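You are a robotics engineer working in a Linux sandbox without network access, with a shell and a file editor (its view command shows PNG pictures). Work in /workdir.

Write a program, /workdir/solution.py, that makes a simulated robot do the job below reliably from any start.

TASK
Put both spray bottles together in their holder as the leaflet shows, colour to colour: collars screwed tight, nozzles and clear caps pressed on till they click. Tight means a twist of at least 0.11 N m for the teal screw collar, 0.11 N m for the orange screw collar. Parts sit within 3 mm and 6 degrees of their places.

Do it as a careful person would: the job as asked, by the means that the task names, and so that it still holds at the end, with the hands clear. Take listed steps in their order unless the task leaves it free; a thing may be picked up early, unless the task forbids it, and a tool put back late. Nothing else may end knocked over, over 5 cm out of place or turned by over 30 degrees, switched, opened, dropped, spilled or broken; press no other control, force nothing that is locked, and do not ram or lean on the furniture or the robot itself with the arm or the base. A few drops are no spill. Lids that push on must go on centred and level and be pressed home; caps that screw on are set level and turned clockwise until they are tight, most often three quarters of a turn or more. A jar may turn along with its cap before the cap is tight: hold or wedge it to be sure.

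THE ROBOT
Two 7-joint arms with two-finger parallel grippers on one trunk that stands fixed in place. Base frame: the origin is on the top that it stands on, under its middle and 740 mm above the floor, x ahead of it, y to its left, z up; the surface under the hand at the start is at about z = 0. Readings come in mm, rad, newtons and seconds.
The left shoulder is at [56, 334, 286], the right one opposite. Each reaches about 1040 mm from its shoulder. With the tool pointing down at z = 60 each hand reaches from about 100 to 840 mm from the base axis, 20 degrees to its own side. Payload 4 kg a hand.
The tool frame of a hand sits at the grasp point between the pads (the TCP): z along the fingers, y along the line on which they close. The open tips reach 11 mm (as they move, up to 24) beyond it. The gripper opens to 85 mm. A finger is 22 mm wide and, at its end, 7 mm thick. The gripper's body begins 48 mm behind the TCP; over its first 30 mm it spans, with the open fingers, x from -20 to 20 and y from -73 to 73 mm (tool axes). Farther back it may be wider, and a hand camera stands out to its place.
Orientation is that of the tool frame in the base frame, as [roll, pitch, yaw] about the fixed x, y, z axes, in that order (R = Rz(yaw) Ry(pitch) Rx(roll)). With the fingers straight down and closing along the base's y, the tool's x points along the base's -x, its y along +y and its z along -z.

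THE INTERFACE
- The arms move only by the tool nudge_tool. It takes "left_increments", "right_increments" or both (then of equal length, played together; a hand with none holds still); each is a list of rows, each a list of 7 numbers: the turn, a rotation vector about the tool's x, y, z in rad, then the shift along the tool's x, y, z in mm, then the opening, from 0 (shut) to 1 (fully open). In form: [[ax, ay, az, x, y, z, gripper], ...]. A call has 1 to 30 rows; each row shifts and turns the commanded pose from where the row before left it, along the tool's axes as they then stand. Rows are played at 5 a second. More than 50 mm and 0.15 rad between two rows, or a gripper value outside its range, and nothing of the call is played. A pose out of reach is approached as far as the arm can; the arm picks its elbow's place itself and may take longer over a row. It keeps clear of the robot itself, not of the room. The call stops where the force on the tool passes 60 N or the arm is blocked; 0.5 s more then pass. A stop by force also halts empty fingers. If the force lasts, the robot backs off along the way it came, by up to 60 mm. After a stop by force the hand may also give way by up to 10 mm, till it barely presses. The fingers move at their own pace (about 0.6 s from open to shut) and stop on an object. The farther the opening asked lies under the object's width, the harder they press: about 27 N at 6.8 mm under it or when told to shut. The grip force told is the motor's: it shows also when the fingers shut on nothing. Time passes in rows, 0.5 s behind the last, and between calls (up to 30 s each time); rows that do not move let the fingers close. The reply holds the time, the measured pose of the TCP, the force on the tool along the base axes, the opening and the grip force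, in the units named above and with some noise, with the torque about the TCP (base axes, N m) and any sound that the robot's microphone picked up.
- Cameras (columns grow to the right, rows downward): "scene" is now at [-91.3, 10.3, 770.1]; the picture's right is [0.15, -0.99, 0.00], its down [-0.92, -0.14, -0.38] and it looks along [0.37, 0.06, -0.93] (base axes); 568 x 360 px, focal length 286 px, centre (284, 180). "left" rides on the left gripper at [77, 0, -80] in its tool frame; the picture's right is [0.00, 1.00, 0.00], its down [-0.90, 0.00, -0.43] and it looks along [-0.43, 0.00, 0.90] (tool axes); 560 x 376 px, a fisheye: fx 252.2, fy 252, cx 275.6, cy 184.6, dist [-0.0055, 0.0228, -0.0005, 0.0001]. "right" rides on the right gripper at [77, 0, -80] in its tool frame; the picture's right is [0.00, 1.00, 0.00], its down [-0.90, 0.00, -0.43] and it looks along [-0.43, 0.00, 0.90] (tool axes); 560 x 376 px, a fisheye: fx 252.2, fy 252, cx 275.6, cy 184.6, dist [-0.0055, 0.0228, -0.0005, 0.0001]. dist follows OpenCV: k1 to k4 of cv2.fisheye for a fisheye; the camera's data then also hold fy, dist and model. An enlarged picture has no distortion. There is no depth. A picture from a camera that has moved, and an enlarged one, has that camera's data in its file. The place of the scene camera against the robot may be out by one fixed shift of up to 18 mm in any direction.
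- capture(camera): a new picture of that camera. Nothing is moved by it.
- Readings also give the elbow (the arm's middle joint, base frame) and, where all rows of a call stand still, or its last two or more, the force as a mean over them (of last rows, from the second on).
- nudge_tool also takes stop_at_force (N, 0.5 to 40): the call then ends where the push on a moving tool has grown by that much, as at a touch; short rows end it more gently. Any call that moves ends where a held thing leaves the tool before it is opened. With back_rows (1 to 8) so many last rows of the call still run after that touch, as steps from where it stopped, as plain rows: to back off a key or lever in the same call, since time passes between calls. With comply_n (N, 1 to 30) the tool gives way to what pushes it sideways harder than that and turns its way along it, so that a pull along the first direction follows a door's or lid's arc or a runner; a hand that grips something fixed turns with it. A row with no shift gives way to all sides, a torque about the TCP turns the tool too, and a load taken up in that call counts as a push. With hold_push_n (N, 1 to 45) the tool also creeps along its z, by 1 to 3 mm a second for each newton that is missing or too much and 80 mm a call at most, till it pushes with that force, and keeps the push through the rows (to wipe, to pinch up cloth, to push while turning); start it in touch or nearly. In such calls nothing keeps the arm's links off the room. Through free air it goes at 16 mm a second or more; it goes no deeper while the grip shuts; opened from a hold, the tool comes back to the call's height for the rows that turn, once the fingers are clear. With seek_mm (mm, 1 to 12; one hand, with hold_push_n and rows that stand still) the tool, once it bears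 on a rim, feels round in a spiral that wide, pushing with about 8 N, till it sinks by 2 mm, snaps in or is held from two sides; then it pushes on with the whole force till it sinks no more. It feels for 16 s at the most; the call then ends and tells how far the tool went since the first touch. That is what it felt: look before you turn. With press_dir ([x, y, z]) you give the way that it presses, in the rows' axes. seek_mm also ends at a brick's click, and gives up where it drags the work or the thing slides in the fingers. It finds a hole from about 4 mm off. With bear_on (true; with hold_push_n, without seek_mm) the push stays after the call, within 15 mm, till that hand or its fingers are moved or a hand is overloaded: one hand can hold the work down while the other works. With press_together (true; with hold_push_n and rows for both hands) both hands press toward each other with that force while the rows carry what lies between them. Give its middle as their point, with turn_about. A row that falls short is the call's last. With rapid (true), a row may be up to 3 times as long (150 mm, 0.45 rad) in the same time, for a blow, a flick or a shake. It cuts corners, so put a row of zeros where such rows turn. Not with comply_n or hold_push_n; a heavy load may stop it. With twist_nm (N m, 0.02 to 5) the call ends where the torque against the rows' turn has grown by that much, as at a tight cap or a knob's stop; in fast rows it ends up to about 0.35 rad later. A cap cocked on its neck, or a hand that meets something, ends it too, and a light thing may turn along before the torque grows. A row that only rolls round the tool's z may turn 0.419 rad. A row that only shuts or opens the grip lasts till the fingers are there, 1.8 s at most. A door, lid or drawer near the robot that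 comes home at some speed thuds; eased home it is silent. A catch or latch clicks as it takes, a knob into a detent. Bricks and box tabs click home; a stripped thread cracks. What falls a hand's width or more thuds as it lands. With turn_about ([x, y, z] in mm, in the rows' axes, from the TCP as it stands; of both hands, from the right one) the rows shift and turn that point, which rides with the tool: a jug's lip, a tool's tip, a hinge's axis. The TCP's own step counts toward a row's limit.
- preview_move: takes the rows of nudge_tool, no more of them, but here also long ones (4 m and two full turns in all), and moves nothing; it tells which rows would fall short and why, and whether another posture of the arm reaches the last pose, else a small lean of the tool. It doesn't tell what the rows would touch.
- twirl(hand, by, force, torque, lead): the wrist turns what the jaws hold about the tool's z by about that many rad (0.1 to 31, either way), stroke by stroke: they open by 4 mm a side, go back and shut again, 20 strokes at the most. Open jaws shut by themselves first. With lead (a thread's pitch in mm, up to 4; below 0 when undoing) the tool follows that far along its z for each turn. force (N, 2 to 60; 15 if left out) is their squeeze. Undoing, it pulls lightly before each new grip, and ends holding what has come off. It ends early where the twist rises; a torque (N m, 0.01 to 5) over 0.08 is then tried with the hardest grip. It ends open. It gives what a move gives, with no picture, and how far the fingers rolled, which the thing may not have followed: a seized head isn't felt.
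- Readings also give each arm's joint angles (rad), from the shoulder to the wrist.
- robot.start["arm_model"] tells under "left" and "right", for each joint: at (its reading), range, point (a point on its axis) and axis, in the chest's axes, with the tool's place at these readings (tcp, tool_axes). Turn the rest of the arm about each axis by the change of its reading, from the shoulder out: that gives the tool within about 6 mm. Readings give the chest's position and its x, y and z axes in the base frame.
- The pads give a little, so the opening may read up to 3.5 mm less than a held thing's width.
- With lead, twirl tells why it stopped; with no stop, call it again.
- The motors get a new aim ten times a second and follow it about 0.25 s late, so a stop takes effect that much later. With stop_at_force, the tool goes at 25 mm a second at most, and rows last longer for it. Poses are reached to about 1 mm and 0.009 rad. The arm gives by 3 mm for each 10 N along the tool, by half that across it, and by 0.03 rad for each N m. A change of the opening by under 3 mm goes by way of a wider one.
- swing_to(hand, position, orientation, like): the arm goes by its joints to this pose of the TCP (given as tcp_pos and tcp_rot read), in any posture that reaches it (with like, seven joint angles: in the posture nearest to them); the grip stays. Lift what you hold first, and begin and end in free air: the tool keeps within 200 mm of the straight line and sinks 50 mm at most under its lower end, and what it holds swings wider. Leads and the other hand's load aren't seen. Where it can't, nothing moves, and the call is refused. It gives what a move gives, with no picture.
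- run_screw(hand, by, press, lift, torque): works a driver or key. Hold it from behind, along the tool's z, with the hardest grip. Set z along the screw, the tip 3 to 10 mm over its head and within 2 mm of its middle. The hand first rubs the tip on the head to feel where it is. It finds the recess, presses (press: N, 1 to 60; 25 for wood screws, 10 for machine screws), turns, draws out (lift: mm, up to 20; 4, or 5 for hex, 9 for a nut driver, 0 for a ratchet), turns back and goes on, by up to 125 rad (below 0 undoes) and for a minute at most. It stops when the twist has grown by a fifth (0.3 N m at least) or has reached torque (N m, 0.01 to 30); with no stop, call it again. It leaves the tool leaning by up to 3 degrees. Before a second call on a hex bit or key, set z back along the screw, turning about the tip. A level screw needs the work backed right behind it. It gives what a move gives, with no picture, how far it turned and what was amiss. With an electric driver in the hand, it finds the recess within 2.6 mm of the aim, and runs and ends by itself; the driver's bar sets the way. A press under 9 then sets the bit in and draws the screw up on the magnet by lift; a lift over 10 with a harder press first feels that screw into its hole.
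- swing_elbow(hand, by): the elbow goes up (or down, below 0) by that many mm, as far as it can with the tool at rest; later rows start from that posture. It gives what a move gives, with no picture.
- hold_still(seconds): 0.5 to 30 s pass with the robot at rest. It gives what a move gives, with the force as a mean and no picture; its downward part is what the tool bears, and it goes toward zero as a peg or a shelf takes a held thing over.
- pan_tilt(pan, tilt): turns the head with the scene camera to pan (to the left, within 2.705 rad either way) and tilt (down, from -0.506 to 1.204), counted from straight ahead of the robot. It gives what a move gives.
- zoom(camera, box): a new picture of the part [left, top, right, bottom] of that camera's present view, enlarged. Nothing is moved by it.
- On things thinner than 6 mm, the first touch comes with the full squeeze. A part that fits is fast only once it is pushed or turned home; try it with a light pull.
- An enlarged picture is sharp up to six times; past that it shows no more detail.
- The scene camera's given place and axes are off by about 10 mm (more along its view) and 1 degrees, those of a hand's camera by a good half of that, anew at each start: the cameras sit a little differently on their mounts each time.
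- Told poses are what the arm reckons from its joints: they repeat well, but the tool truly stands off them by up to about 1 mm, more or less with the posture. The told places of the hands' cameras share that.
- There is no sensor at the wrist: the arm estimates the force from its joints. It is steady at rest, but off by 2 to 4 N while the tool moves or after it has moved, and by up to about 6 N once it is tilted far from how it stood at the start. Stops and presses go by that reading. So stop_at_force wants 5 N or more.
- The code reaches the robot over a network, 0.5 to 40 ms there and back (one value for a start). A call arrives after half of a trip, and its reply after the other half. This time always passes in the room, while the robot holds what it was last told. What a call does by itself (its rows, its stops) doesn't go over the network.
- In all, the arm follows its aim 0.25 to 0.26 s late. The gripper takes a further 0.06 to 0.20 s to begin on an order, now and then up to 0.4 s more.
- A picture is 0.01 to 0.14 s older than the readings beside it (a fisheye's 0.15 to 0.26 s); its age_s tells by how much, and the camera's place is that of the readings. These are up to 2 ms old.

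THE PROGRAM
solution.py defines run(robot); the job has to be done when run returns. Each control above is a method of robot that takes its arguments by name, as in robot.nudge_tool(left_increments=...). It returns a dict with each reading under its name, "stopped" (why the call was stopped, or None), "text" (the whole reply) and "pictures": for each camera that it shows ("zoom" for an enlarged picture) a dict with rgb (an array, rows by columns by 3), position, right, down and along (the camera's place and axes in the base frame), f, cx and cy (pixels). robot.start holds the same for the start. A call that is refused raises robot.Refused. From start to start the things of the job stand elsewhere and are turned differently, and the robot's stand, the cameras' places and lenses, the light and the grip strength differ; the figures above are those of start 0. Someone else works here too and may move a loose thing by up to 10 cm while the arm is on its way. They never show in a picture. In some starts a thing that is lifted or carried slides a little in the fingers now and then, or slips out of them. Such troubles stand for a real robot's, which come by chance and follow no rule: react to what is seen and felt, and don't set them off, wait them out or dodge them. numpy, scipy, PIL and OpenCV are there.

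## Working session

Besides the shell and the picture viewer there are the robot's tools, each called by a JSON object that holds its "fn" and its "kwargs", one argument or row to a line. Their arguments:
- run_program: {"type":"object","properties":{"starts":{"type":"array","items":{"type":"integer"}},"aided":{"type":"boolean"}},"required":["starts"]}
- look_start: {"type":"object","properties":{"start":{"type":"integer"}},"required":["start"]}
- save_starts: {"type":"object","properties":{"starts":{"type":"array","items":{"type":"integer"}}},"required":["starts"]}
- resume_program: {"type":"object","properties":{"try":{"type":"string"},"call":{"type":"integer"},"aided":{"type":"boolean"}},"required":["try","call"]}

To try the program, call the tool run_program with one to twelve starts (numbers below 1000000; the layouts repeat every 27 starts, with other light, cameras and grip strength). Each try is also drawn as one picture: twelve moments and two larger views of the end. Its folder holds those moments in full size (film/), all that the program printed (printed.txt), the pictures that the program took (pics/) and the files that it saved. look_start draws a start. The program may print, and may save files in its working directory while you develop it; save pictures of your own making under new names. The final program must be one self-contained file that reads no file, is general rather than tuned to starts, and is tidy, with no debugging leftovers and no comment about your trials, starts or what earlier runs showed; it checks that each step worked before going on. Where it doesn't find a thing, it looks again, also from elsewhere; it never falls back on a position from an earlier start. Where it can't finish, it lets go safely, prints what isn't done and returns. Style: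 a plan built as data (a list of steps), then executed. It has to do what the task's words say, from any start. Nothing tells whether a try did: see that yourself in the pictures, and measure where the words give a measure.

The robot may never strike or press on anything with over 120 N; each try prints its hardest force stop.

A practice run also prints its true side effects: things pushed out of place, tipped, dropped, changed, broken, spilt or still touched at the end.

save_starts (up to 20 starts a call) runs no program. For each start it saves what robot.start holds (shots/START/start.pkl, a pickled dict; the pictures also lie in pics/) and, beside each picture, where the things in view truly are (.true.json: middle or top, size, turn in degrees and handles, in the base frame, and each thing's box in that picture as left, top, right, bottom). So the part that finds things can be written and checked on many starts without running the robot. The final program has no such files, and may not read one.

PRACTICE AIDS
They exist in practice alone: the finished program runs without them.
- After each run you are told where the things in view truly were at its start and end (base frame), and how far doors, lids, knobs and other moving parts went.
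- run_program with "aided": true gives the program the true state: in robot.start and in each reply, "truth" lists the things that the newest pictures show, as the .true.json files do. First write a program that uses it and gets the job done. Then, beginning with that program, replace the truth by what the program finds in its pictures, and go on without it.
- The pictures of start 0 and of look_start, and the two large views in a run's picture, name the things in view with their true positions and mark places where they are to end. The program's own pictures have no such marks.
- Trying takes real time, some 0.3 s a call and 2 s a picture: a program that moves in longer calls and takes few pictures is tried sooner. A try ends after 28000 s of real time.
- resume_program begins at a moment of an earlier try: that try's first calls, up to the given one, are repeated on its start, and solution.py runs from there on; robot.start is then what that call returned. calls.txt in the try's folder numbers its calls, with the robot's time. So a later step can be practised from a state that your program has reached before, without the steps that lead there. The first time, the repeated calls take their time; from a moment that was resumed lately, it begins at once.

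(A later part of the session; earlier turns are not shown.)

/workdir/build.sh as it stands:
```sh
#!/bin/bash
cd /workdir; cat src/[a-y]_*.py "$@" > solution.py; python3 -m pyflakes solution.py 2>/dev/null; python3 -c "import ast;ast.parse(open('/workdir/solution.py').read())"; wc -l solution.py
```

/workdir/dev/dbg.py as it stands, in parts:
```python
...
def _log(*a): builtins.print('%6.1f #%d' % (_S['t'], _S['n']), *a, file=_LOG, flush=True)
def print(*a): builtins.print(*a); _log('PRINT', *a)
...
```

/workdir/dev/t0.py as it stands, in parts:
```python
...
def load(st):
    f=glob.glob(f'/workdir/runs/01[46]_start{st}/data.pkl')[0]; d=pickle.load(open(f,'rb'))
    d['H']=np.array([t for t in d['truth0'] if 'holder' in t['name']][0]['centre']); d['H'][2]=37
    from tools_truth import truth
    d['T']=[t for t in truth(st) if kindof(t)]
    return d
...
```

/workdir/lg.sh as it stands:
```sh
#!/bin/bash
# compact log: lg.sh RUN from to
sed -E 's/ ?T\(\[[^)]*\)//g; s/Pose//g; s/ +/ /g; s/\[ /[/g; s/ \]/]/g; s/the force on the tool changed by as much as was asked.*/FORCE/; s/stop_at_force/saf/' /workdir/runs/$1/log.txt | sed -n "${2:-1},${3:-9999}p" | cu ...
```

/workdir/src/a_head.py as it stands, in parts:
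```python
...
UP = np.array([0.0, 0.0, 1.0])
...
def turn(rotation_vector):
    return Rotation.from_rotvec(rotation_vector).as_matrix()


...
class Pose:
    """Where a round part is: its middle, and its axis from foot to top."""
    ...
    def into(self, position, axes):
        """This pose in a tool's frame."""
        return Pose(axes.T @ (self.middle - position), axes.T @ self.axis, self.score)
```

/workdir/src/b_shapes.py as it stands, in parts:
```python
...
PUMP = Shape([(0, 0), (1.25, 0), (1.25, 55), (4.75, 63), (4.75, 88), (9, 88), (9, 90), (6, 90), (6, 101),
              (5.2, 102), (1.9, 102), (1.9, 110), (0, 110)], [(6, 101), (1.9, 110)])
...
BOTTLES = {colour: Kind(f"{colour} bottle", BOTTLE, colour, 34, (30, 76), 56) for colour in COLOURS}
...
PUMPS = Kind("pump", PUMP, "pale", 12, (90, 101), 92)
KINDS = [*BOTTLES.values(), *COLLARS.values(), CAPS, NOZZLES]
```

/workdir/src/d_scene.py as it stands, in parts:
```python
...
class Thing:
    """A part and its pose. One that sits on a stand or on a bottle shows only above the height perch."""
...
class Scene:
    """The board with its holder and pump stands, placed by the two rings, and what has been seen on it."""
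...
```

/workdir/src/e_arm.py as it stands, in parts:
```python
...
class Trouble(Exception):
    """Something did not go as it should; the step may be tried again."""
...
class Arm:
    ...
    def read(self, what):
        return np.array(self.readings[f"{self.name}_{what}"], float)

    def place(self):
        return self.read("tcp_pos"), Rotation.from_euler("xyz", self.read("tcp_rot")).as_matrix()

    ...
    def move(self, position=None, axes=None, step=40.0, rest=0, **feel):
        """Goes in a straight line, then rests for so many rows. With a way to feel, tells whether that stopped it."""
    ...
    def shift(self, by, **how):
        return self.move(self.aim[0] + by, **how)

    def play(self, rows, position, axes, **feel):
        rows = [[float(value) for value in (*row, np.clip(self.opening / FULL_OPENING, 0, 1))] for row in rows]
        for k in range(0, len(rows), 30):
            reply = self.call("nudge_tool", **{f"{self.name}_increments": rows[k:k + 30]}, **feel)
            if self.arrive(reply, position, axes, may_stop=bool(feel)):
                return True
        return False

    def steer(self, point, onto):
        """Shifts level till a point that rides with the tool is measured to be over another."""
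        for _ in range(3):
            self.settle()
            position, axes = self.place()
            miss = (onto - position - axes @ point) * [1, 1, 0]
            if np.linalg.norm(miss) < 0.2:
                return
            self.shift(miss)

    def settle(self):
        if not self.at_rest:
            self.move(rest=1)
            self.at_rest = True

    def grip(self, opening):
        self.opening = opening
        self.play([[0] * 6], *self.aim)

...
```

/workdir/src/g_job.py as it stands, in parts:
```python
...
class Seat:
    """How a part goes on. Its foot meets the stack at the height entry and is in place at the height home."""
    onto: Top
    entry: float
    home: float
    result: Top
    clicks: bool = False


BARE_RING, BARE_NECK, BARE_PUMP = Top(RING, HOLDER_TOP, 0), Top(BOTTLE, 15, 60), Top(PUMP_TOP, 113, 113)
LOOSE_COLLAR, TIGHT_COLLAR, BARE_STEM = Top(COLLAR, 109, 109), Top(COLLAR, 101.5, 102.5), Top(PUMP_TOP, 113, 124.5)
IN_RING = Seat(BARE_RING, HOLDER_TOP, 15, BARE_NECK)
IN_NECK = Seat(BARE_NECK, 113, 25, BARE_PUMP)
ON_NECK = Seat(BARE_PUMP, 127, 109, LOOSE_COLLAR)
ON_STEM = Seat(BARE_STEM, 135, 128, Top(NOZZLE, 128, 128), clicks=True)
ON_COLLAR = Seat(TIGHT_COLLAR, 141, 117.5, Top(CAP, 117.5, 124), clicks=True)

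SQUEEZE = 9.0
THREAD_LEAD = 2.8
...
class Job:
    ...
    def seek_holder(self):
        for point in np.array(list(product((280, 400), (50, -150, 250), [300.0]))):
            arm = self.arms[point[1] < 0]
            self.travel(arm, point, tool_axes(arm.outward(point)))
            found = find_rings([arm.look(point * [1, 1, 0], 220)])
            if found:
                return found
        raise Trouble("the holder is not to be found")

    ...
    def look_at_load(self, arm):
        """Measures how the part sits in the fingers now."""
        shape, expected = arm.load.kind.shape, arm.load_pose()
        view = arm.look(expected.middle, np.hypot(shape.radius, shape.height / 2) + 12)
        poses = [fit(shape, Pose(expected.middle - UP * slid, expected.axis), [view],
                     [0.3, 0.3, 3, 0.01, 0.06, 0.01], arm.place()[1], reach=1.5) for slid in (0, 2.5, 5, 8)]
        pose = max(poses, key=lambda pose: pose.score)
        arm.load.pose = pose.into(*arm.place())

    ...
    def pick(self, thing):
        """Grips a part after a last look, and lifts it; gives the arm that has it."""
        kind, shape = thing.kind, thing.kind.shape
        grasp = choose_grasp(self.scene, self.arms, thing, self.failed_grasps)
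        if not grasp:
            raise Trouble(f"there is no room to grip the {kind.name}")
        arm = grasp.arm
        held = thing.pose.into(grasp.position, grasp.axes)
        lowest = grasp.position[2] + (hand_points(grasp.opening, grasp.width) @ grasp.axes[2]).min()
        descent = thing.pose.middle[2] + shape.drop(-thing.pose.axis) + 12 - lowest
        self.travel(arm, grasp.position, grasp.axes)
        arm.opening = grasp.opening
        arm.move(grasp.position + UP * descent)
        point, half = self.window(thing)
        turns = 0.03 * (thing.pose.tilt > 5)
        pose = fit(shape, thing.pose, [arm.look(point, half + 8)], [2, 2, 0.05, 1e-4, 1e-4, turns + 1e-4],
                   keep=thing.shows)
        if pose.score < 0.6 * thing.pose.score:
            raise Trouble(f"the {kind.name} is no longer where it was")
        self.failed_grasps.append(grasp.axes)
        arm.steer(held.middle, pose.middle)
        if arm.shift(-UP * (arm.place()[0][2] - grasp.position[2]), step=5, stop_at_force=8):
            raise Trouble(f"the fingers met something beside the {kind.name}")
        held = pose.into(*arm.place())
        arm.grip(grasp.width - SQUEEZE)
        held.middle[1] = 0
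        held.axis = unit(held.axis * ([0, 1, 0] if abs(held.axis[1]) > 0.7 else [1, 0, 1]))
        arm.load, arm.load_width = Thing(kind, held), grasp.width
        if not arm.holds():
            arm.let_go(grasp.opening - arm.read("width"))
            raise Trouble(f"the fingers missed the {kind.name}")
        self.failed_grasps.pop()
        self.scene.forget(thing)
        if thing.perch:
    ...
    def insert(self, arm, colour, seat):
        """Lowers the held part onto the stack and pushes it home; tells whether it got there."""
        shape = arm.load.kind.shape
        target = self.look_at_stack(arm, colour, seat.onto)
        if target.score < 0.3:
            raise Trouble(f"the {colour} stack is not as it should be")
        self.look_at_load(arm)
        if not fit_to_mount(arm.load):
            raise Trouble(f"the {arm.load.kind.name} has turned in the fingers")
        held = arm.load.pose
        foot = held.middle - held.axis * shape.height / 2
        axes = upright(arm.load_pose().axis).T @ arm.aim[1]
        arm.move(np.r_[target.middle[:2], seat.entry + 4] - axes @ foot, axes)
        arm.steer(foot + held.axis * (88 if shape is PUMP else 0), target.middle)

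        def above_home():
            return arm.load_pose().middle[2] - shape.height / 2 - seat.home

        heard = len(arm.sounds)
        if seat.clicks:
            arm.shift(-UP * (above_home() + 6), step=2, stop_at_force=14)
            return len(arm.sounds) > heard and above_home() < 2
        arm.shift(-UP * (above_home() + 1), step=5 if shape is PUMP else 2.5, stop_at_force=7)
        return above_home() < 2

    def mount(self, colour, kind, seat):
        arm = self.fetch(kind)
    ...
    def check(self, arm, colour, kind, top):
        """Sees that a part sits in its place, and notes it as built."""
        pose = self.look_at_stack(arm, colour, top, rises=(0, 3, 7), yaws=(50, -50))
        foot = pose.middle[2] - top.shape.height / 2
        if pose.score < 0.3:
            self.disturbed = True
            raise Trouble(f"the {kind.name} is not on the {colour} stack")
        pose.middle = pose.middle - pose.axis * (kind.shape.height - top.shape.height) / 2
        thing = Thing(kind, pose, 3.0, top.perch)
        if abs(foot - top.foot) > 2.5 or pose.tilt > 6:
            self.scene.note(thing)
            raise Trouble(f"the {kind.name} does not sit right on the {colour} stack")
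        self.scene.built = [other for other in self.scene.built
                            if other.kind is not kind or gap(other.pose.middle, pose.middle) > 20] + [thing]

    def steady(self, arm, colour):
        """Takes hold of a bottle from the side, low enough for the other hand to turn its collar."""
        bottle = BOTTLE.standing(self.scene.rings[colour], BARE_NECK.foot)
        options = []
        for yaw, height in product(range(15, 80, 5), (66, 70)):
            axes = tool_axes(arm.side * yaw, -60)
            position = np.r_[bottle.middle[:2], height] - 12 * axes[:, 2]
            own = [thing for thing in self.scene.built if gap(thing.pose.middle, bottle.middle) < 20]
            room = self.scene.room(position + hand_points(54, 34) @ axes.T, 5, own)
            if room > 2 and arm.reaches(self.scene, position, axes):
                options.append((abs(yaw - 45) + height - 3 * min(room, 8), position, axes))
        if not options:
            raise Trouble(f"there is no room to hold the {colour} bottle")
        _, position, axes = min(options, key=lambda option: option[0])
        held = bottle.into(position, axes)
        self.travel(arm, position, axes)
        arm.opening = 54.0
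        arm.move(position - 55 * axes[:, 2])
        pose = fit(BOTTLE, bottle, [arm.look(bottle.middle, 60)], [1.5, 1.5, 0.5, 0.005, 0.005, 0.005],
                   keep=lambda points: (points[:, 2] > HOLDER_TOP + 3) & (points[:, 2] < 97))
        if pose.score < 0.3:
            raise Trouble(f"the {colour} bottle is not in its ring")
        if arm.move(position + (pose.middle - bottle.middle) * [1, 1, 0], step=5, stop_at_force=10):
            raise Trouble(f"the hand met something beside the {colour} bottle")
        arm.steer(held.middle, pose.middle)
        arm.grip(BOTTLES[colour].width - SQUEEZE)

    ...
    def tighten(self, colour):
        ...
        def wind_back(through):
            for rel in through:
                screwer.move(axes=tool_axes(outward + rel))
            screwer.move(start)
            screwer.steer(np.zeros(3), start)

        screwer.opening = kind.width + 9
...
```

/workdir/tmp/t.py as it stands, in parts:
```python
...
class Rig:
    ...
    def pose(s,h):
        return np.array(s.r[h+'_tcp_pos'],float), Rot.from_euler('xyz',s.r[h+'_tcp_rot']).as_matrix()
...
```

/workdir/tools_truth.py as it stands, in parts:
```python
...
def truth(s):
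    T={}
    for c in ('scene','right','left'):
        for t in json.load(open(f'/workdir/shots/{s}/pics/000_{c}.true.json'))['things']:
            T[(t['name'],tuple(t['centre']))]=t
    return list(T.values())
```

```bash
cd /workdir && ./lg.sh 018_start1 141 200 170; cat dev/e9.py; cut -c1-200 runs/019_start1/printed.txt | head -50
```

```text
 924.2 #548 === STEP press a nozzle onto the teal bottle real 1446
 934.8 #555 inspect nozzle ([226.59 253.56 15.2] t0.6 h-143 s0.81) m0.77 -> nozzle ([226.97 253.39 15.5] t0.0 h126 s0.87) m1.00
 934.8 #555 choose_grasp Grasp(left [231.26 252.24 36.81] x[0.91 -0.24 -0.34] z[-0.33 0.09 -0.94] o32 c73)
 940.8 #559 lastlook ([226.48 252.63 15.5] t0.0 h164 s0.87) shift [-0.49 -0.76 -0.]
 944.1 #562 left [231.3 251.2 37.7] F [-0.8, -0.1, 1.3] w 31.6 g 0.1 {'saf': 8} 
 945.2 #563 left [231.3 251.3 37.6] F [-0.8, -0.1, 0.7] w 14.8 g 25.5 
 947.7 #566 look_at_load ([2.89 0. 22.58] t159.9 h-180 s0.87) -> ([2.66 0.05 22.85] t159.4 h180 s0.75) world ([226.04 252.35 186.22] t0.5 h174 s0.75)
 947.7 #566 choose_grasp Grasp(left [420.1 15.4 35.5] x[0.71 -0.71 0.] z[-0. -0. -1.] o32 c10)
 947.7 #566 choose_resting_place [[424.43 11.68 37.85] [-0.27 0.24 -0.93] ([420.1 15.4 15.5] t0.0 h0 s0.00)]
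 954.7 #569 left [424.1 11.6 37.5] F [0.1, 0.3, -0.3] w 14.8 g 25.2 {'saf': 6} 
 955.8 #570 left [424.1 11.6 37.4] F [0.0, 0.6, -0.4] w 26.5 g 0.0 
 966.7 #579 inspect nozzle ([420.1 15.4 15.5] t0.0 h0 s0.00) m2.00 -> nozzle ([420.54 16.13 15.5] t0.0 h-90 s0.84) m1.00
 966.7 #579 choose_grasp Grasp(left [420.54 16.13 35.5] x[0.71 -0.71 -0.] z[0. 0. -1.] o32 c10)
 972.8 #583 lastlook ([420.31 15.72 15.5] t0.0 h178 s0.87) shift [-0.23 -0.41 -0.]
 976.0 #586 left [420.5 15.3 34.4] F [-0.4, 0.6, 0.7] w 32.0 g 0.1 {'saf': 8} 
 977.2 #587 left [420.5 15.3 34.5] F [-0.3, 0.5, 1.1] w 14.4 g 21.4 
 985.7 #594 look_at_stack left teal Top124.0 ([292.58 -10.39 123.63] t0.1 h-19 s0.74)
 985.7 #595 look_at_load ([-0.43 0. 18.9] t180.0 h180 s0.87) -> ([-0.52 0.14 19.05] t179.4 h167 s0.77) world ([289.86 -10.03 186.85] t0.9 h178 s0.77)
 994.5 #603 left [293.3 -10.1 152.3] F [-0.6, 1.8, 3.4] w 14.4 g 21.4 {'saf': 14} ['heard: snap', "stopped in row 9 (left hand): FORCE
 994.5 #603 insert True
 995.6 #604 left [293.6 -10. 152.] F [-0.4, 1.2, 1.4] w 26.5 g 0.0 
1005.2 #612 look_at_stack left teal Top134.5 ([292.51 -10.49 134.66] t0.9 h-22 s0.73)
1005.2 #612 === STEP press a cap onto the teal bottle real 1564
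1014.6 #619 inspect cap ([227.32 -56.28 24.31] t0.2 h149 s0.48) m0.29 -> cap ([227.93 -55.55 24.] t0.0 h132 s0.56) m1.00
1014.6 #619 choose_grasp Grasp(left [227.93 -55.55 44.] x[1. 0. 0.] z[0. -0. -1.] o42 c11)
1021.0 #623 lastlook ([227.37 -56.54 24.] t0.0 h-179 s0.69) shift [-0.56 -1. 0.]
1027.0 #629 left [227.9 -56.1 43.8] F [-0.7, 0.0, 0.7] w 41.7 g 0.1 {'saf': 8} 
1028.2 #630 left [227.9 -56.1 43.8] F [-0.7, 0.5, 1.1] w 25.0 g 25.7 
1040.3 #637 look_at_stack left teal Top112.5 ([291.62 -10.23 112.83] t0.2 h-35 s0.49)
1040.3 #638 look_at_load ([-0.49 0. 19.8] t179.9 h-180 s0.69) -> ([-0.46 0.11 19.27] t179.8 h97 s0.74) world ([290.07 -9.95 195.73] t0.3 h-129 s0.74)
1050.4 #646 left [292.6 -10. 152.2] F [-0.3, -0.1, 1.9] w 25.0 g 25.1 {'saf': 14} ['heard: snap', "stopped in row 17 (left hand): FORCE
1050.4 #646 insert True
1051.4 #647 left [292.5 -10. 152.1] F [-0.6, -0.3, 0.9] w 36.7 g 0.1 
1060.9 #655 look_at_stack left teal Top132.5 ([291.92 -10.44 132.82] t0.7 h-19 s0.60)
1060.9 #655 === STEP clear the hands real 1644
1065.0 #656 PRINT Not done: put a pump into the orange bottle; set the orange collar on the orange bottle; screw the orange collar tight; press a nozzle onto the orange b
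1065.0 #656 END real 1648

def run(robot):
    L=open('log.txt','w'); np.set_printoptions(precision=2,suppress=True,linewidth=200)
    job=Job(robot); job.arms[0].park(); a=job.arms[1]; P=np.array([290,-100,200.]); R=tool_axes(a.outward(P)+50)
    a.swing(P,R); rng=np.random.default_rng(0)
    def err(): return a.place()[0]-a.aim[0]
    def watch(txt,n=4):
        e=[err()]
        for i in range(n): a.move(rest=0); e.append(err())
        print(txt,'t',a.readings['time_s'],*e,file=L,flush=True)
    watch('swing',6)
    a.move(P-[0,0,50]); watch('down50',6)
    for d in ([.5,0,0],[.5,0,0],[-.5,0,0],[0,.5,0],[0,-.5,0],[0,-.3,0],[1,1,0],[-2,0,0]):
        a.shift(np.array(d,float)); watch(str(d),3)
    for i in range(8): a.shift(-UP*3,step=3.1); watch('down3',1)
    a.move(P-[0,0,30]); watch('up',3)
    a.shift(-UP*30,step=5,stop_at_force=8); watch('saf30/5',4)
    a.move(P-[0,0,30]); watch('up',3)
    a.shift(-UP*30,step=2,stop_at_force=8); watch('saf30/2',4)
    a.move(P-[0,0,30]); watch('up',3)
    a.shift(-UP*30,step=2); watch('30/2',4)
```

```bash
cd /workdir && ./lg.sh 019_start1 1 60 200; cat runs/018_start1/calls.txt | sed -n 140,166p | cut -c1-200
```

```text
swing t 22.7 [0. 0. 0.1] [0.1 0.1 0.2] [0.1 0. 0.1] [0.1 0. 0.1] [0.1 0. 0.1] [0.1 0. 0.1] [0.1 0. 0.1]
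down50 t 28.1 [0.4 0.2 -0.5] [-0.1 0.2 0.3] [0. 0.3 0.3] [0. 0.2 0.3] [0. 0.2 0.3] [0. 0.2 0.3] [0. 0.2 0.3]
[0.5, 0, 0] t 31.0 [0.5 0.3 0.1] [0.3 0.3 0.] [0.4 0.3 0.1] [0.4 0.3 0.1]
[0.5, 0, 0] t 33.9 [-0.1 0.3 0.1] [-0.1 0.3 0.1] [-0.1 0.3 0.1] [-0.1 0.3 0.1]
[-0.5, 0, 0] t 36.9 [0.4 0.3 0.1] [0.4 0.3 0.1] [0.4 0.3 0.1] [0.4 0.3 0.1]
[0, 0.5, 0] t 39.8 [0.4 -0.2 0.1] [0.4 -0.2 0.1] [0.4 -0.2 0.1] [0.4 -0.2 0.1]
[0, -0.5, 0] t 42.7 [0.4 0.3 0.1] [0.4 0.3 0.1] [0.4 0.3 0.1] [0.4 0.3 0.1]
[0, -0.3, 0] t 45.7 [0.4 0.6 0.1] [0.4 0.6 0.1] [0.4 0.6 0.1] [0.4 0.6 0.1]
[1, 1, 0] t 48.6 [0.2 -0.4 0.3] [0.1 -0.4 0.2] [0.2 -0.4 0.3] [0.1 -0.4 0.2]
[-2, 0, 0] t 51.5 [0.2 -0.3 0.] [0.3 -0.4 0.] [0.3 -0.4 0.] [0.3 -0.4 0.]
down3 t 53.0 [0.1 -0.4 0.] [0.2 -0.3 0.2]
down3 t 54.5 [0.3 -0.4 0.] [0.2 -0.4 0.1]
down3 t 55.9 [0.5 -0.3 -0.4] [0.6 -0.3 -0.2]
down3 t 57.4 [-0.4 0. 0.2] [-0.3 0. 0.3]
down3 t 58.9 [0. 0.3 -0.2] [0. 0.4 0.1]
down3 t 60.3 [0. -0.7 -0.6] [0.1 0.2 0.]
down3 t 61.8 [0. 0. 0.1] [0. 0. 0.1]
down3 t 63.3 [0. 0. 0.2] [-0.1 -0.1 0.2]
up t 66.4 [0.1 -0.5 0.1] [-0.1 -0.3 0.2] [-0.1 -0.3 0.1] [-0.1 -0.3 0.2]
saf30/5 t 71.3 [0.1 -0.4 0.] [0.2 -0.3 0.2] [0.2 -0.3 0.2] [0.2 -0.3 0.2] [0.2 -0.3 0.2]
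up t 74.2 [0.2 0.2 0.6] [0.3 0.2 0.4] [0.2 0.2 0.3] [0.2 0.2 0.4]
saf30/2 t 80.9 [0.1 0.1 -0.7] [0.1 0.1 -0.7] [0.2 0.1 -0.7] [0.2 0.1 -0.7] [0.2 0.1 -0.7]
up t 83.8 [0.1 -0.2 -0.2] [0.2 -0.3 -0.4] [0.1 -0.3 -0.5] [0.1 -0.3 -0.4]
30/2 t 90.5 [0.1 0.1 -0.7] [0. 0.1 -0.7] [0.1 0.2 -0.7] [0.1 0.1 -0.7] [0.1 0.2 -0.7]
140 209.2 s nudge_tool
141 209.3 s zoom
142 210.1 s nudge_tool
143 211.0 s nudge_tool
144 211.7 s nudge_tool
145 212.7 s nudge_tool
146 213.4 s nudge_tool
147 215.3 s nudge_tool
148 216.7 s nudge_tool
149 218.6 s nudge_tool
150 219.5 s nudge_tool
151 222.4 s swing_to
152 223.4 s nudge_tool
153 223.4 s zoom
154 225.3 s nudge_tool
155 226.2 s nudge_tool
156 226.3 s zoom
157 226.4 s zoom
158 227.4 s nudge_tool
159 228.3 s nudge_tool
160 229.0 s nudge_tool
161 230.0 s nudge_tool
162 230.7 s nudge_tool
163 231.6 s nudge_tool
164 232.4 s nudge_tool
165 236.7 s nudge_tool
166 238.1 s nudge_tool
```

```bash
cd /workdir && python3 - <<'E'
import json
for t in json.load(open('shots/1/pics/000_scene.true.json')) if __import__('os').path.exists('shots/1/pics/000_scene.true.json') else []:
    if isinstance(t,dict) and ('holder' in t['name'] or 'board' in t['name'] or 'tube' in t['name']): print(t)
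E
ls shots/1 shots/1/pics; cat tools_truth.py; ls tmp; cat runs/018_start1/printed.txt | tail -30 | cut -c1-250
```

```text
shots/1:
pics
start.pkl

shots/1/pics:
000_left.json
000_left.png
000_left.true.json
000_right.json
000_right.png
000_right.true.json
000_scene.json
000_scene.png
000_scene.true.json
import json,glob
def truth(s):
    T={}
    for c in ('scene','right','left'):
        for t in json.load(open(f'/workdir/shots/{s}/pics/000_{c}.true.json'))['things']:
            T[(t['name'],tuple(t['centre']))]=t
    return list(T.values())
a.png
a.txt
axes.pkl
b.png
b.txt
cal.pkl
fits.pkl
log.txt
m.png
m0.png
m1.png
m2.png
ps.txt
t.py
put a pump into the orange bottle: the pump does not go home
put a pump into the orange bottle: there is no room to grip the pump
put a pump into the orange bottle: there is no room to grip the pump
put a pump into the orange bottle: there is no room to grip the pump
put a pump into the orange bottle: no pump is to be found
Not done: put a pump into the orange bottle; set the orange collar on the orange bottle; screw the orange collar tight; press a nozzle onto the orange bottle; press a cap onto the orange bottle
```

```bash
cd /workdir && python3 - <<'E'
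from tools_truth import truth
for t in truth(1):
    if 'holder' in t['name'] or 'board' in t['name'] or 'tube' in t['name']: print(t)
import re
# --- basic fixes
p='src/e_arm.py'; s=open(p).read()
old=s[s.index("    def steer(self, point, onto):"):s.index("    def settle(self):")]
new='''    def steer(self, position, axes=None):
        """Goes to a pose and makes up for a miss that is more than the slack in the joints."""
        self.move(position, axes)
        self.settle()
        axes, reached = self.aim[1], self.place()
        if np.linalg.norm(reached[0] - position) > 1 or np.abs(reached[1] - axes).max() > 0.015:
            self.aim = reached
            self.move(position, axes)
            self.settle()

'''
s=s.replace(old,new); open(p,'w').write(s)

p='src/g_job.py'; s=open(p).read()
s=s.replace('''        arm.steer(held.middle, pose.middle)
        if arm.shift(-UP * (arm.place()[0][2] - grasp.position[2]), step=5, stop_at_force=8):
            raise Trouble(f"the fingers met something beside the {kind.name}")
        held = pose.into(*arm.place())
        arm.grip(grasp.width - SQUEEZE)
''','''        position = grasp.position + (pose.middle - thing.pose.middle) * [1, 1, 0]
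        arm.steer(position + UP * descent)
        if arm.move(position, step=5, stop_at_force=8):
            raise Trouble(f"the fingers met something beside the {kind.name}")
        arm.grip(grasp.width - SQUEEZE)
        held = pose.into(*arm.place())
''')
s=s.replace('''        arm = grasp.arm
        held = thing.pose.into(grasp.position, grasp.axes)
''','''        arm = grasp.arm
''')
s=s.replace('''                     [0.3, 0.3, 3, 0.01, 0.06, 0.01], arm.place()[1]''','''                     [0.2, 0.01, 3, 1e-4, 0.06, 1e-4], arm.place()[1]''')
s=s.replace('''        arm.move(np.r_[target.middle[:2], seat.entry + 4] - axes @ foot, axes)
        arm.steer(foot + held.axis * (88 if shape is PUMP else 0), target.middle)
''','''        arm.steer(np.r_[target.middle[:2], seat.entry + 4] - axes @ foot, axes)
''')
s=s.replace('''        return above_home() < 2

    def mount''','''        return above_home() < seat.slack

    def mount''')
s=s.replace("return len(arm.sounds) > heard and above_home() < 2","return len(arm.sounds) > heard and above_home() < seat.slack")
s=s.replace('''is in place at the height home."""''','''is in place within slack of home."""''')
s=s.replace('''    result: Top
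    clicks''','''    slack: float
    result: Top
    clicks''')
s=s.replace("HOLDER_TOP, 15, BARE_NECK)","HOLDER_TOP, 15, 8, BARE_NECK)").replace("113, 25, BARE_PUMP)","113, 25, 8, BARE_PUMP)").replace("127, 109, LOOSE","127, 109, 2, LOOSE").replace("135, 128, Top","135, 128, 3, Top").replace("141, 117.5, Top","141, 117.5, 3, Top")
s=s.replace('''        held = bottle.into(position, axes)
        self.travel''','''        self.travel''')
s=s.replace('''        if pose.score < 0.3:
            raise Trouble(f"the {colour} bottle is not in its ring")''','''        if pose.score < 0.2:
            raise Trouble(f"the {colour} bottle is not in its ring")''')
s=s.replace('''        arm.steer(held.middle, pose.middle)
        arm.grip(BOTTLES''','''        arm.grip(BOTTLES''')
s=s.replace('''            screwer.move(start)
            screwer.steer(np.zeros(3), start)
''','''            screwer.steer(start)
''')
open(p,'w').write(s)
E
cat > dev/mkres.py <<'E'
# mkres.py RUN CALL [dev files]: builds a solution that goes on from the step that began at that call
import sys,pickle,subprocess,numpy as np
run,n=sys.argv[1:3]; st=pickle.load(open(f'/workdir/runs/{run}/state_{n}.pkl','rb'))
def L(x):
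    if isinstance(x,np.ndarray): return x.tolist()
    if isinstance(x,(list,tuple)): return [L(y) for y in x]
    if isinstance(x,np.generic): return x.item()
    return x
open('/workdir/tmp/res.py','w').write('''
_ST = %r
_Job_init = Job.__init__
def _init(job, robot):
    _Job_init(job, robot); _S['n'] = %s
    K = {k.name: k for k in KINDS + [PUMPS]}
    job.head_mount = np.array(_ST[1])
    for a, m in zip(job.arms, _ST[2]): a.mount = np.array(m)
    job.scene = Scene(np.array(_ST[3]))
    job.scene.loose, job.scene.built = ([Thing(K[t[0]], Pose(np.array(t[1]), np.array(t[2])), t[3], t[4]) for t in l] for l in _ST[4:6])
Job.__init__ = _init
Job.get_ready = lambda job: None
PLAN = PLAN[[s.text for s in PLAN].index(_ST[0]):]
''' % (L(st),n))
subprocess.run(['/workdir/build.sh','dev/dbg.py','tmp/res.py']+sys.argv[3:])
E
cat > dev/e10.py <<'E'

PLAN = PLAN[:1]
def _stroke(self, arm):
    other = [a for a in self.arms if a is not arm][0]
    felt = []
    def rd(): return '%.2f/%.2f' % (arm.read('wrist_torque')[2], other.read('wrist_torque')[2])
    def still():
        out = []
        for _ in range(3):
            arm.move(rest=2); out.append(rd())
        return ' '.join(out) + ' HF %s HT %s' % (other.read('wrist_force'), other.read('wrist_torque'))
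    _log('before', still())
    for _ in range(4):
        position, axes = arm.aim
        arm.play([[0, 0, 0.32, 0, 0, 0.32 * THREAD_LEAD / (2 * np.pi)]] * 4,
                 position + axes[:, 2] * 1.28 * THREAD_LEAD / (2 * np.pi), axes @ turn(UP * 1.28))
        felt.append(rd() + ' z%.1f' % arm.place()[0][2])
    _log('turn', *felt)
    _log('held', still())
    if arm.opening < 30:
        arm.grip(36.8); _log('open', still())
    return np.zeros(4)
Job.stroke = _stroke
_attempt2 = attempt
def attempt(job, text, action, tries=1): return _attempt2(job, text, action, 1)
E
python3 dev/mkres.py 018_start1 455 dev/e10.py
```

```text
{'name': 'pump with dip tube', 'centre': [365.0, -305.0, 68.0], 'size': [18.0, 18.0, 110.0], 'yaw': -90.0, 'tilt': 0, 'foot_top_z': [13.0, 123.0], 'box': [-2, 34, 20, 60]}
{'name': 'pump with dip tube', 'centre': [365.0, 195.0, 68.0], 'size': [18.0, 18.0, 110.0], 'yaw': -90.0, 'tilt': 0, 'foot_top_z': [13.0, 123.0], 'box': [383, -17, 410, 6]}
{'name': 'spray project board', 'centre': [365.0, -55.0, 51.0], 'size': [720.0, 310.0, 101.0], 'yaw': -90.0, 'tilt': 0, 'foot_top_z': [0.0, 101.0], 'box': [-17, -64, 485, 146]}
{'name': 'bottle holder', 'centre': [290.0, -55.0, 23.0], 'size': [170.0, 64.0, 28.0], 'yaw': -90.0, 'tilt': 0, 'foot_top_z': [9.0, 37.0], 'box': [102, -72, 249, 4]}
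1437 solution.py
```

{"fn": "resume_program", "kwargs": {
  "try": "018_start1",
  "call": 455,
  "aided": true
}}

```text
start 1: the program ran to its end; ended at 1030 s after 179 calls; force stops 0; side effects: none; picture: runs/020_start1/film.png
truly, at the start (base frame, mm): teal spray bottle middle [449.0, -336.0, 58.0], turned -27.0 degrees; pump with dip tube middle [365.0, -305.0, 68.0], turned -90.0 degrees; orange spray bottle middle [335.0, -184.0, 58.0], turned 92.0 degrees; pump with dip tube middle [365.0, 195.0, 68.0], turned -90.0 degrees; teal screw collar middle [403.0, 4.0, 20.0], turned 177.0 degrees; black spray nozzle middle [301.0, -227.0, 16.0], turned 59.0 degrees; clear dust cap middle [227.0, -56.0, 24.0], turned -25.0 degrees; orange screw collar middle [397.0, -80.0, 20.0], turned -46.0 degrees; black spray nozzle middle [226.0, 253.0, 16.0], turned 50.0 degrees; clear dust cap middle [380.0, 291.0, 24.0], turned -134.0 degrees; spray bottle leaflet middle [656.0, 5.0, 133.0], turned -85.0 degrees; spray project board middle [365.0, -55.0, 51.0], turned -90.0 degrees; bottle holder middle [290.0, -55.0, 23.0], turned -90.0 degrees; orange sock middle [579.0, 412.0, 4.0], its own corners (two of the hem, then the upper outer ends) [[438.0, 449.0, 5.0], [571.0, 347.0, 5.0], [731.0, 419.0, 6.0], [704.0, 470.0, 7.0]], the middle of its top edge [550.0, 417.0, 1.0], 100% lying open
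truly, at the end (base frame, mm): teal spray bottle middle [291.0, -9.0, 64.0], turned 80.0 degrees; pump with dip tube middle [270.0, 56.0, 32.0], turned -2.0 degrees; orange spray bottle middle [290.0, -100.0, 64.0], turned 157.0 degrees; pump with dip tube middle [291.0, -9.0, 80.0], turned -65.0 degrees; teal screw collar middle [291.0, -9.0, 112.0], turned 10.0 degrees; black spray nozzle middle [301.0, -227.0, 16.0], turned 59.0 degrees; clear dust cap middle [227.0, -56.0, 24.0], turned -25.0 degrees; orange screw collar middle [397.0, -80.0, 20.0], turned -46.0 degrees; black spray nozzle middle [226.0, 253.0, 16.0], turned 50.0 degrees; clear dust cap middle [380.0, 291.0, 24.0], turned -134.0 degrees; bottle holder middle [290.0, -55.0, 23.0], turned -90.0 degrees; spray project board middle [365.0, -55.0, 51.0], turned -90.0 degrees; spray bottle leaflet middle [656.0, 5.0, 133.0], turned -85.0 degrees
screw the teal collar tight: the teal collar does not get tight
clear the hands: the left arm has no way there (it found no way there; nothing moved)
Not done: screw the teal collar tight
```

```bash
cd /workdir && ./lg.sh 020_start1 1 100 200
```

```text
 0.0 #455 === STEP find the holder and the parts real 751
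 0.0 #455 === STEP screw the teal collar tight real 751
 801.9 #460 lastlook ([289.79 -9.85 64.03] t0.0 h155 s0.35) shift [-0.38 0.14 0.03]
 804.9 #461 left [297.2 -3.2 72.8] F [1.4, 0.4, 3.4] w 53.8 g 0.2 {'saf': 10} 
 806.5 #462 left [297. -3. 71.4] F [0.4, 0.9, 0.4] w 33.5 g 30.5 
 813.9 #468 look_at_stack right teal Top120.0 ([290.32 -10.05 119.83] t1.2 h-89 s0.71)
 824.5 #475 before -0.19/0.17 -0.19/0.13 -0.17/0.18 HF [0.4 1.4 0.] HT [-0.04 0.04 0.18]
 830.8 #479 turn -0.15/0.28 z129.2 -0.29/0.16 z128.2 -0.07/0.17 z127.8 -0.14/0.13 z127.6
 834.1 #482 held -0.17/0.11 -0.19/0.09 -0.25/0.07 HF [1.1 0.8 0.2] HT [-0.06 0.1 0.07]
 841.6 #487 right [290.2 -9.8 129.6] F [-0.6, -0.6, 0.0] w 27.7 g 30.5 
 845.0 #490 before -0.06/0.18 -0.12/0.19 -0.09/0.19 HF [0.8 1.7 0.7] HT [-0.07 0.04 0.19]
 851.7 #494 turn -0.14/0.09 z129.4 -0.23/0.05 z128.3 -0.20/0.23 z128.4 -0.12/0.13 z127.8
 855.1 #497 held -0.12/0.25 -0.13/0.24 -0.17/0.22 HF [0.5 0. 2.7] HT [-0.02 0.05 0.22]
 856.8 #498 right [290.6 -10.4 127.9] F [-2.3, -1.4, -0.9] w 36.3 g 0.1 
 860.2 #501 open -0.14/0.08 -0.12/0.08 -0.08/0.10 HF [1.2 0.2 0.1] HT [-0.08 0.02 0.1]
 871.1 #509 right [290.2 -9.8 128.9] F [-0.1, -1.8, 0.1] w 27.3 g 30.3 
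 874.5 #512 before -0.04/0.20 -0.07/0.19 -0.11/0.20 HF [0.2 0.1 -0.2] HT [-0.03 -0.07 0.2]
 881.2 #516 turn -0.18/0.20 z128.9 -0.33/0.11 z127.9 -0.12/0.23 z127.7 -0.03/0.16 z127.5
 884.6 #519 held -0.08/0.16 -0.09/0.16 -0.13/0.14 HF [-0.1 -1.7 3.6] HT [0.11 -0.03 0.14]
 886.3 #520 right [290.5 -10.1 127.4] F [-1.7, -1.7, -0.7] w 37.1 g 0.0 
 889.7 #523 open -0.13/0.18 -0.17/0.18 -0.23/0.21 HF [-0.3 1.4 0.4] HT [-0.03 -0.02 0.21]
 898.6 #529 right [290.2 -9.7 129.9] F [-0.5, -0.8, 0.4] w 27.7 g 30.7 
 902.0 #532 before -0.14/0.26 -0.07/0.27 -0.03/0.33 HF [1.3 1.3 0.7] HT [-0.24 0.02 0.33]
 908.1 #536 turn -0.36/0.15 z129.7 -0.13/0.19 z128.5 -0.16/0.09 z128.6 -0.11/0.18 z128.0
 911.5 #539 held -0.17/0.16 -0.15/0.17 -0.16/0.13 HF [1.9 -1.2 2.7] HT [-0.02 0.04 0.13]
 912.5 #540 right [290.6 -10.3 129.] F [-1.5, -2.0, -0.3] w 36.7 g 0.0 
 915.9 #543 open -0.12/0.11 -0.16/0.11 -0.18/0.09 HF [0.5 -0.1 -0.5] HT [-0.04 0.07 0.09]
 926.0 #551 right [290.3 -9.8 129.] F [-1.6, -0.1, 0.7] w 28.1 g 25.8 
 929.4 #554 before -0.18/0.19 -0.12/0.25 -0.09/0.30 HF [3.1 0.7 -1.] HT [-0.25 0.25 0.3]
 935.3 #558 turn -0.06/0.04 z129.0 -0.03/-0.06 z128.7 0.18/-0.28 z128.8 -0.17/0.23 z128.0
 938.7 #561 held -0.25/0.27 -0.27/0.24 -0.29/0.27 HF [1.5 0.7 -2.2] HT [-0.23 0.1 0.27]
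 939.8 #562 right [290.5 -9.9 127.3] F [-0.5, -1.3, -1.0] w 36.3 g 0.2 
 943.2 #565 open -0.28/0.21 -0.25/0.20 -0.27/0.18 HF [0.2 0.7 -0.4] HT [-0.15 0.03 0.18]
 953.3 #573 right [290.3 -10.2 129.2] F [-1.6, -0.5, 0.2] w 27.7 g 25.1 
 956.7 #576 before -0.17/0.00 -0.20/0.02 -0.20/0.02 HF [1.9 -1.2 0.7] HT [0.09 0.03 0.02]
 963.4 #580 turn -0.05/0.11 z128.3 0.05/-0.03 z129.1 0.01/-0.03 z129.5 -0.15/0.21 z128.7
 966.8 #583 held -0.33/0.21 -0.30/0.24 -0.32/0.23 HF [0.5 -1.4 -2.3] HT [0.01 0. 0.23]
 967.9 #584 right [290.1 -9.9 128.2] F [-0.7, -0.4, -0.8] w 36.3 g 0.0 
 971.3 #587 open -0.25/0.20 -0.29/0.17 -0.36/0.19 HF [0.4 0.6 -0.6] HT [-0.15 0.06 0.19]
 980.5 #593 right [289.9 -10.1 129.8] F [-1.2, -0.8, 0.3] w 27.7 g 25.2 
 983.9 #596 before -0.22/0.09 -0.26/0.11 -0.29/0.09 HF [1.5 0.2 0.4] HT [-0.02 0.05 0.09]
 990.3 #600 turn -0.10/0.00 z128.9 -0.07/0.06 z128.8 0.00/-0.13 z129.4 -0.11/0.03 z128.7
 993.7 #603 held -0.16/-0.01 -0.16/0.00 -0.17/0.03 HF [1.5 1.5 -0.8] HT [-0.09 0.16 0.03]
 995.1 #604 right [290. -9.8 127.7] F [-0.2, -0.8, -0.2] w 36.3 g 0.0 
 998.5 #607 open -0.17/0.05 -0.20/0.09 -0.16/0.13 HF [1.3 1.5 0.8] HT [-0.06 0.09 0.13]
1008.6 #615 right [289.8 -9.9 129.3] F [-0.1, -0.9, -1.0] w 27.3 g 25.1 
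1012.0 #618 before -0.28/0.23 -0.25/0.25 -0.24/0.23 HF [1.3 0.6 -0.8] HT [-0.19 0.2 0.23]
1018.0 #622 turn 0.02/0.16 z128.7 -0.08/-0.03 z128.7 0.05/-0.15 z129.2 -0.09/0.15 z128.2
1021.5 #625 held -0.18/0.21 -0.21/0.15 -0.18/0.17 HF [2.2 0.4 -2.2] HT [-0.11 -0.05 0.17]
1022.6 #626 right [290.5 -9.5 127.3] F [0.4, -1.2, 0.5] w 36.7 g 0.1 
1026.0 #629 open -0.04/0.09 -0.06/0.10 -0.05/0.09 HF [1.3 1. -0.5] HT [-0.15 0. 0.09]
1026.8 #630 PRINT screw the teal collar tight: the teal collar does not get tight
1026.8 #630 === STEP clear the hands real 1294
1028.8 #632 left [297.3 -2.9 71.6] F [1.5, 1.2, 0.4] w 50.3 g 0.1 
1030.2 #634 PRINT clear the hands: the left arm has no way there (it found no way there; nothing moved)
1030.2 #634 PRINT Not done: screw the teal collar tight
1030.2 #634 END real 1300
```

```bash
cd /workdir && grep -l twist_nm runs/*/solution.py; for r in $(grep -l twist_nm runs/*/solution.py | xargs -n1 dirname); do echo == $r; grep -n "twist_nm" $r/solution.py | cut -c1-220; cut -c1-260 $r/printed.txt | head -22; done
```

```text
dirname: missing operand
Try 'dirname --help' for more information.
```

```bash
cd /workdir && cat > dev/e10.py <<'E'

PLAN = PLAN[:1]
_K = [0]
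def _stroke(self, arm):
    other = [a for a in self.arms if a is not arm][0]
    lim = [0.08, 0.08, 0.12, 0.1, 0.15, 0.2, 0.25, 0.3][_K[0]]; _K[0] += 1
    left = 5.12
    for _ in range(5):
        n = int(left / 0.32 + 0.5)
        if n < 2: break
        position, axes = arm.aim
        s = arm.play([[0, 0, 0.32, 0, 0, 0.32 * THREAD_LEAD / (2 * np.pi)]] * n,
                 position + axes[:, 2] * n * 0.32 * THREAD_LEAD / (2 * np.pi), axes @ turn(UP * n * 0.32), twist_nm=lim)
        went = Rotation.from_matrix(axes.T @ arm.place()[1]).as_rotvec()[2] % (2 * np.pi)
        left -= went
        _log('TW lim', lim, 'stop', s, 'went %.2f' % went, 'T %.2f/%.2f' % (arm.read('wrist_torque')[2], other.read('wrist_torque')[2]), arm.readings['stopped'])
        if not s: break
    return np.zeros(4)
Job.stroke = _stroke
_attempt2 = attempt
def attempt(job, text, action, tries=1): return _attempt2(job, text, action, 1)
E
python3 dev/mkres.py 018_start1 455 dev/e10.py
```

```text
1433 solution.py
```

{"fn": "resume_program", "kwargs": {
  "try": "018_start1",
  "call": 455,
  "aided": true
}}

```text
start 1: the program ran to its end; ended at 945 s after 87 calls; force stops 0; side effects: none; picture: runs/021_start1/film.png
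truly, at the start (base frame, mm): teal spray bottle middle [449.0, -336.0, 58.0], turned -27.0 degrees; pump with dip tube middle [365.0, -305.0, 68.0], turned -90.0 degrees; orange spray bottle middle [335.0, -184.0, 58.0], turned 92.0 degrees; pump with dip tube middle [365.0, 195.0, 68.0], turned -90.0 degrees; teal screw collar middle [403.0, 4.0, 20.0], turned 177.0 degrees; black spray nozzle middle [301.0, -227.0, 16.0], turned 59.0 degrees; clear dust cap middle [227.0, -56.0, 24.0], turned -25.0 degrees; orange screw collar middle [397.0, -80.0, 20.0], turned -46.0 degrees; black spray nozzle middle [226.0, 253.0, 16.0], turned 50.0 degrees; clear dust cap middle [380.0, 291.0, 24.0], turned -134.0 degrees; spray bottle leaflet middle [656.0, 5.0, 133.0], turned -85.0 degrees; spray project board middle [365.0, -55.0, 51.0], turned -90.0 degrees; bottle holder middle [290.0, -55.0, 23.0], turned -90.0 degrees; orange sock middle [579.0, 412.0, 4.0], its own corners (two of the hem, then the upper outer ends) [[438.0, 449.0, 5.0], [571.0, 347.0, 5.0], [731.0, 419.0, 6.0], [704.0, 470.0, 7.0]], the middle of its top edge [550.0, 417.0, 1.0], 100% lying open
truly, at the end (base frame, mm): teal spray bottle middle [289.0, -9.0, 64.0], turned 69.0 degrees; pump with dip tube middle [271.0, 59.0, 32.0], turned -10.0 degrees; orange spray bottle middle [290.0, -100.0, 64.0], turned 157.0 degrees; pump with dip tube middle [289.0, -9.0, 80.0], turned -76.0 degrees; teal screw collar middle [289.0, -9.0, 112.0], turned -1.0 degrees; black spray nozzle middle [301.0, -227.0, 16.0], turned 59.0 degrees; clear dust cap middle [227.0, -56.0, 24.0], turned -25.0 degrees; orange screw collar middle [397.0, -80.0, 20.0], turned -46.0 degrees; black spray nozzle middle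 [226.0, 253.0, 16.0], turned 50.0 degrees; clear dust cap middle [380.0, 291.0, 24.0], turned -134.0 degrees; bottle holder middle [290.0, -54.0, 23.0], turned -90.0 degrees; spray project board middle [365.0, -55.0, 51.0], turned -90.0 degrees; spray bottle leaflet middle [656.0, 5.0, 133.0], turned -85.0 degrees
screw the teal collar tight: the teal collar does not get tight
clear the hands: the left arm has no way there (it found no way there; nothing moved)
Not done: screw the teal collar tight
```

```bash
cd /workdir && ./lg.sh 021_start1 1 100 200 | grep -E "TW|PRINT|heard"
```

```text
 825.5 #473 TW lim 0.08 stop False went 5.12 T -0.19/0.15 None
 837.5 #479 TW lim 0.08 stop False went 5.12 T -0.14/0.10 None
 852.6 #488 TW lim 0.12 stop False went 5.12 T -0.15/0.36 None
 866.2 #495 TW lim 0.1 stop False went 5.12 T -0.22/0.33 None
 878.7 #504 TW lim 0.15 stop True went 2.13 T -0.25/0.32 stopped in row 8 (right hand): the torque grew by the amount asked; the commanded pose is now the measured one
 879.9 #505 TW lim 0.15 stop True went 0.55 T -0.06/0.10 stopped in row 3 (right hand): the torque grew by the amount asked; the commanded pose is now the measured one
 881.6 #506 TW lim 0.15 stop True went 0.99 T -0.24/0.14 stopped in row 4 (right hand): the torque grew by the amount asked; the commanded pose is now the measured one
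 882.5 #507 TW lim 0.15 stop True went 0.14 T -0.15/0.23 stopped in row 2 (right hand): the torque grew by the amount asked; the commanded pose is now the measured one
 883.8 #508 TW lim 0.15 stop True went 0.45 T -0.25/0.13 stopped in row 3 (right hand): the torque grew by the amount asked; the commanded pose is now the measured one
 896.4 #515 TW lim 0.2 stop True went 2.69 T -0.17/0.29 stopped in row 9 (right hand): the torque grew by the amount asked; the commanded pose is now the measured one
 898.0 #516 TW lim 0.2 stop True went 0.50 T -0.20/0.37 stopped in row 2 (right hand): the torque grew by the amount asked; the commanded pose is now the measured one
 898.9 #517 TW lim 0.2 stop True went 0.13 T -0.16/0.33 stopped in row 2 (right hand): the torque grew by the amount asked; the commanded pose is now the measured one
 900.6 #518 TW lim 0.2 stop True went 0.98 T -0.25/0.47 stopped in row 4 (right hand): the torque grew by the amount asked; the commanded pose is now the measured one
 901.8 #519 TW lim 0.2 stop True went 0.60 T -0.15/0.34 stopped in row 3 (right hand): the torque grew by the amount asked; the commanded pose is now the measured one
 914.1 #526 TW lim 0.25 stop True went 0.67 T -0.35/0.26 stopped in row 3 (right hand): the torque grew by the amount asked; the commanded pose is now the measured one
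 916.6 #527 TW lim 0.25 stop True went 1.60 T -0.36/0.24 stopped in row 6 (right hand): the torque grew by the amount asked; the commanded pose is now the measured one
 918.4 #528 TW lim 0.25 stop True went 1.02 T -0.28/0.10 stopped in row 4 (right hand): the torque grew by the amount asked; the commanded pose is now the measured one
 920.1 #529 TW lim 0.25 stop True went 0.56 T -0.31/0.38 stopped in row 3 (right hand): the torque grew by the amount asked; the commanded pose is now the measured one
 922.1 #530 TW lim 0.25 stop False went 1.27 T 0.06/0.05 None
 940.6 #537 TW lim 0.3 stop False went 5.11 T 0.21/0.07 None
 941.6 #538 PRINT screw the teal collar tight: the teal collar does not get tight
 945.0 #542 PRINT clear the hands: the left arm has no way there (it found no way there; nothing moved)
 945.0 #542 PRINT Not done: screw the teal collar tight
```

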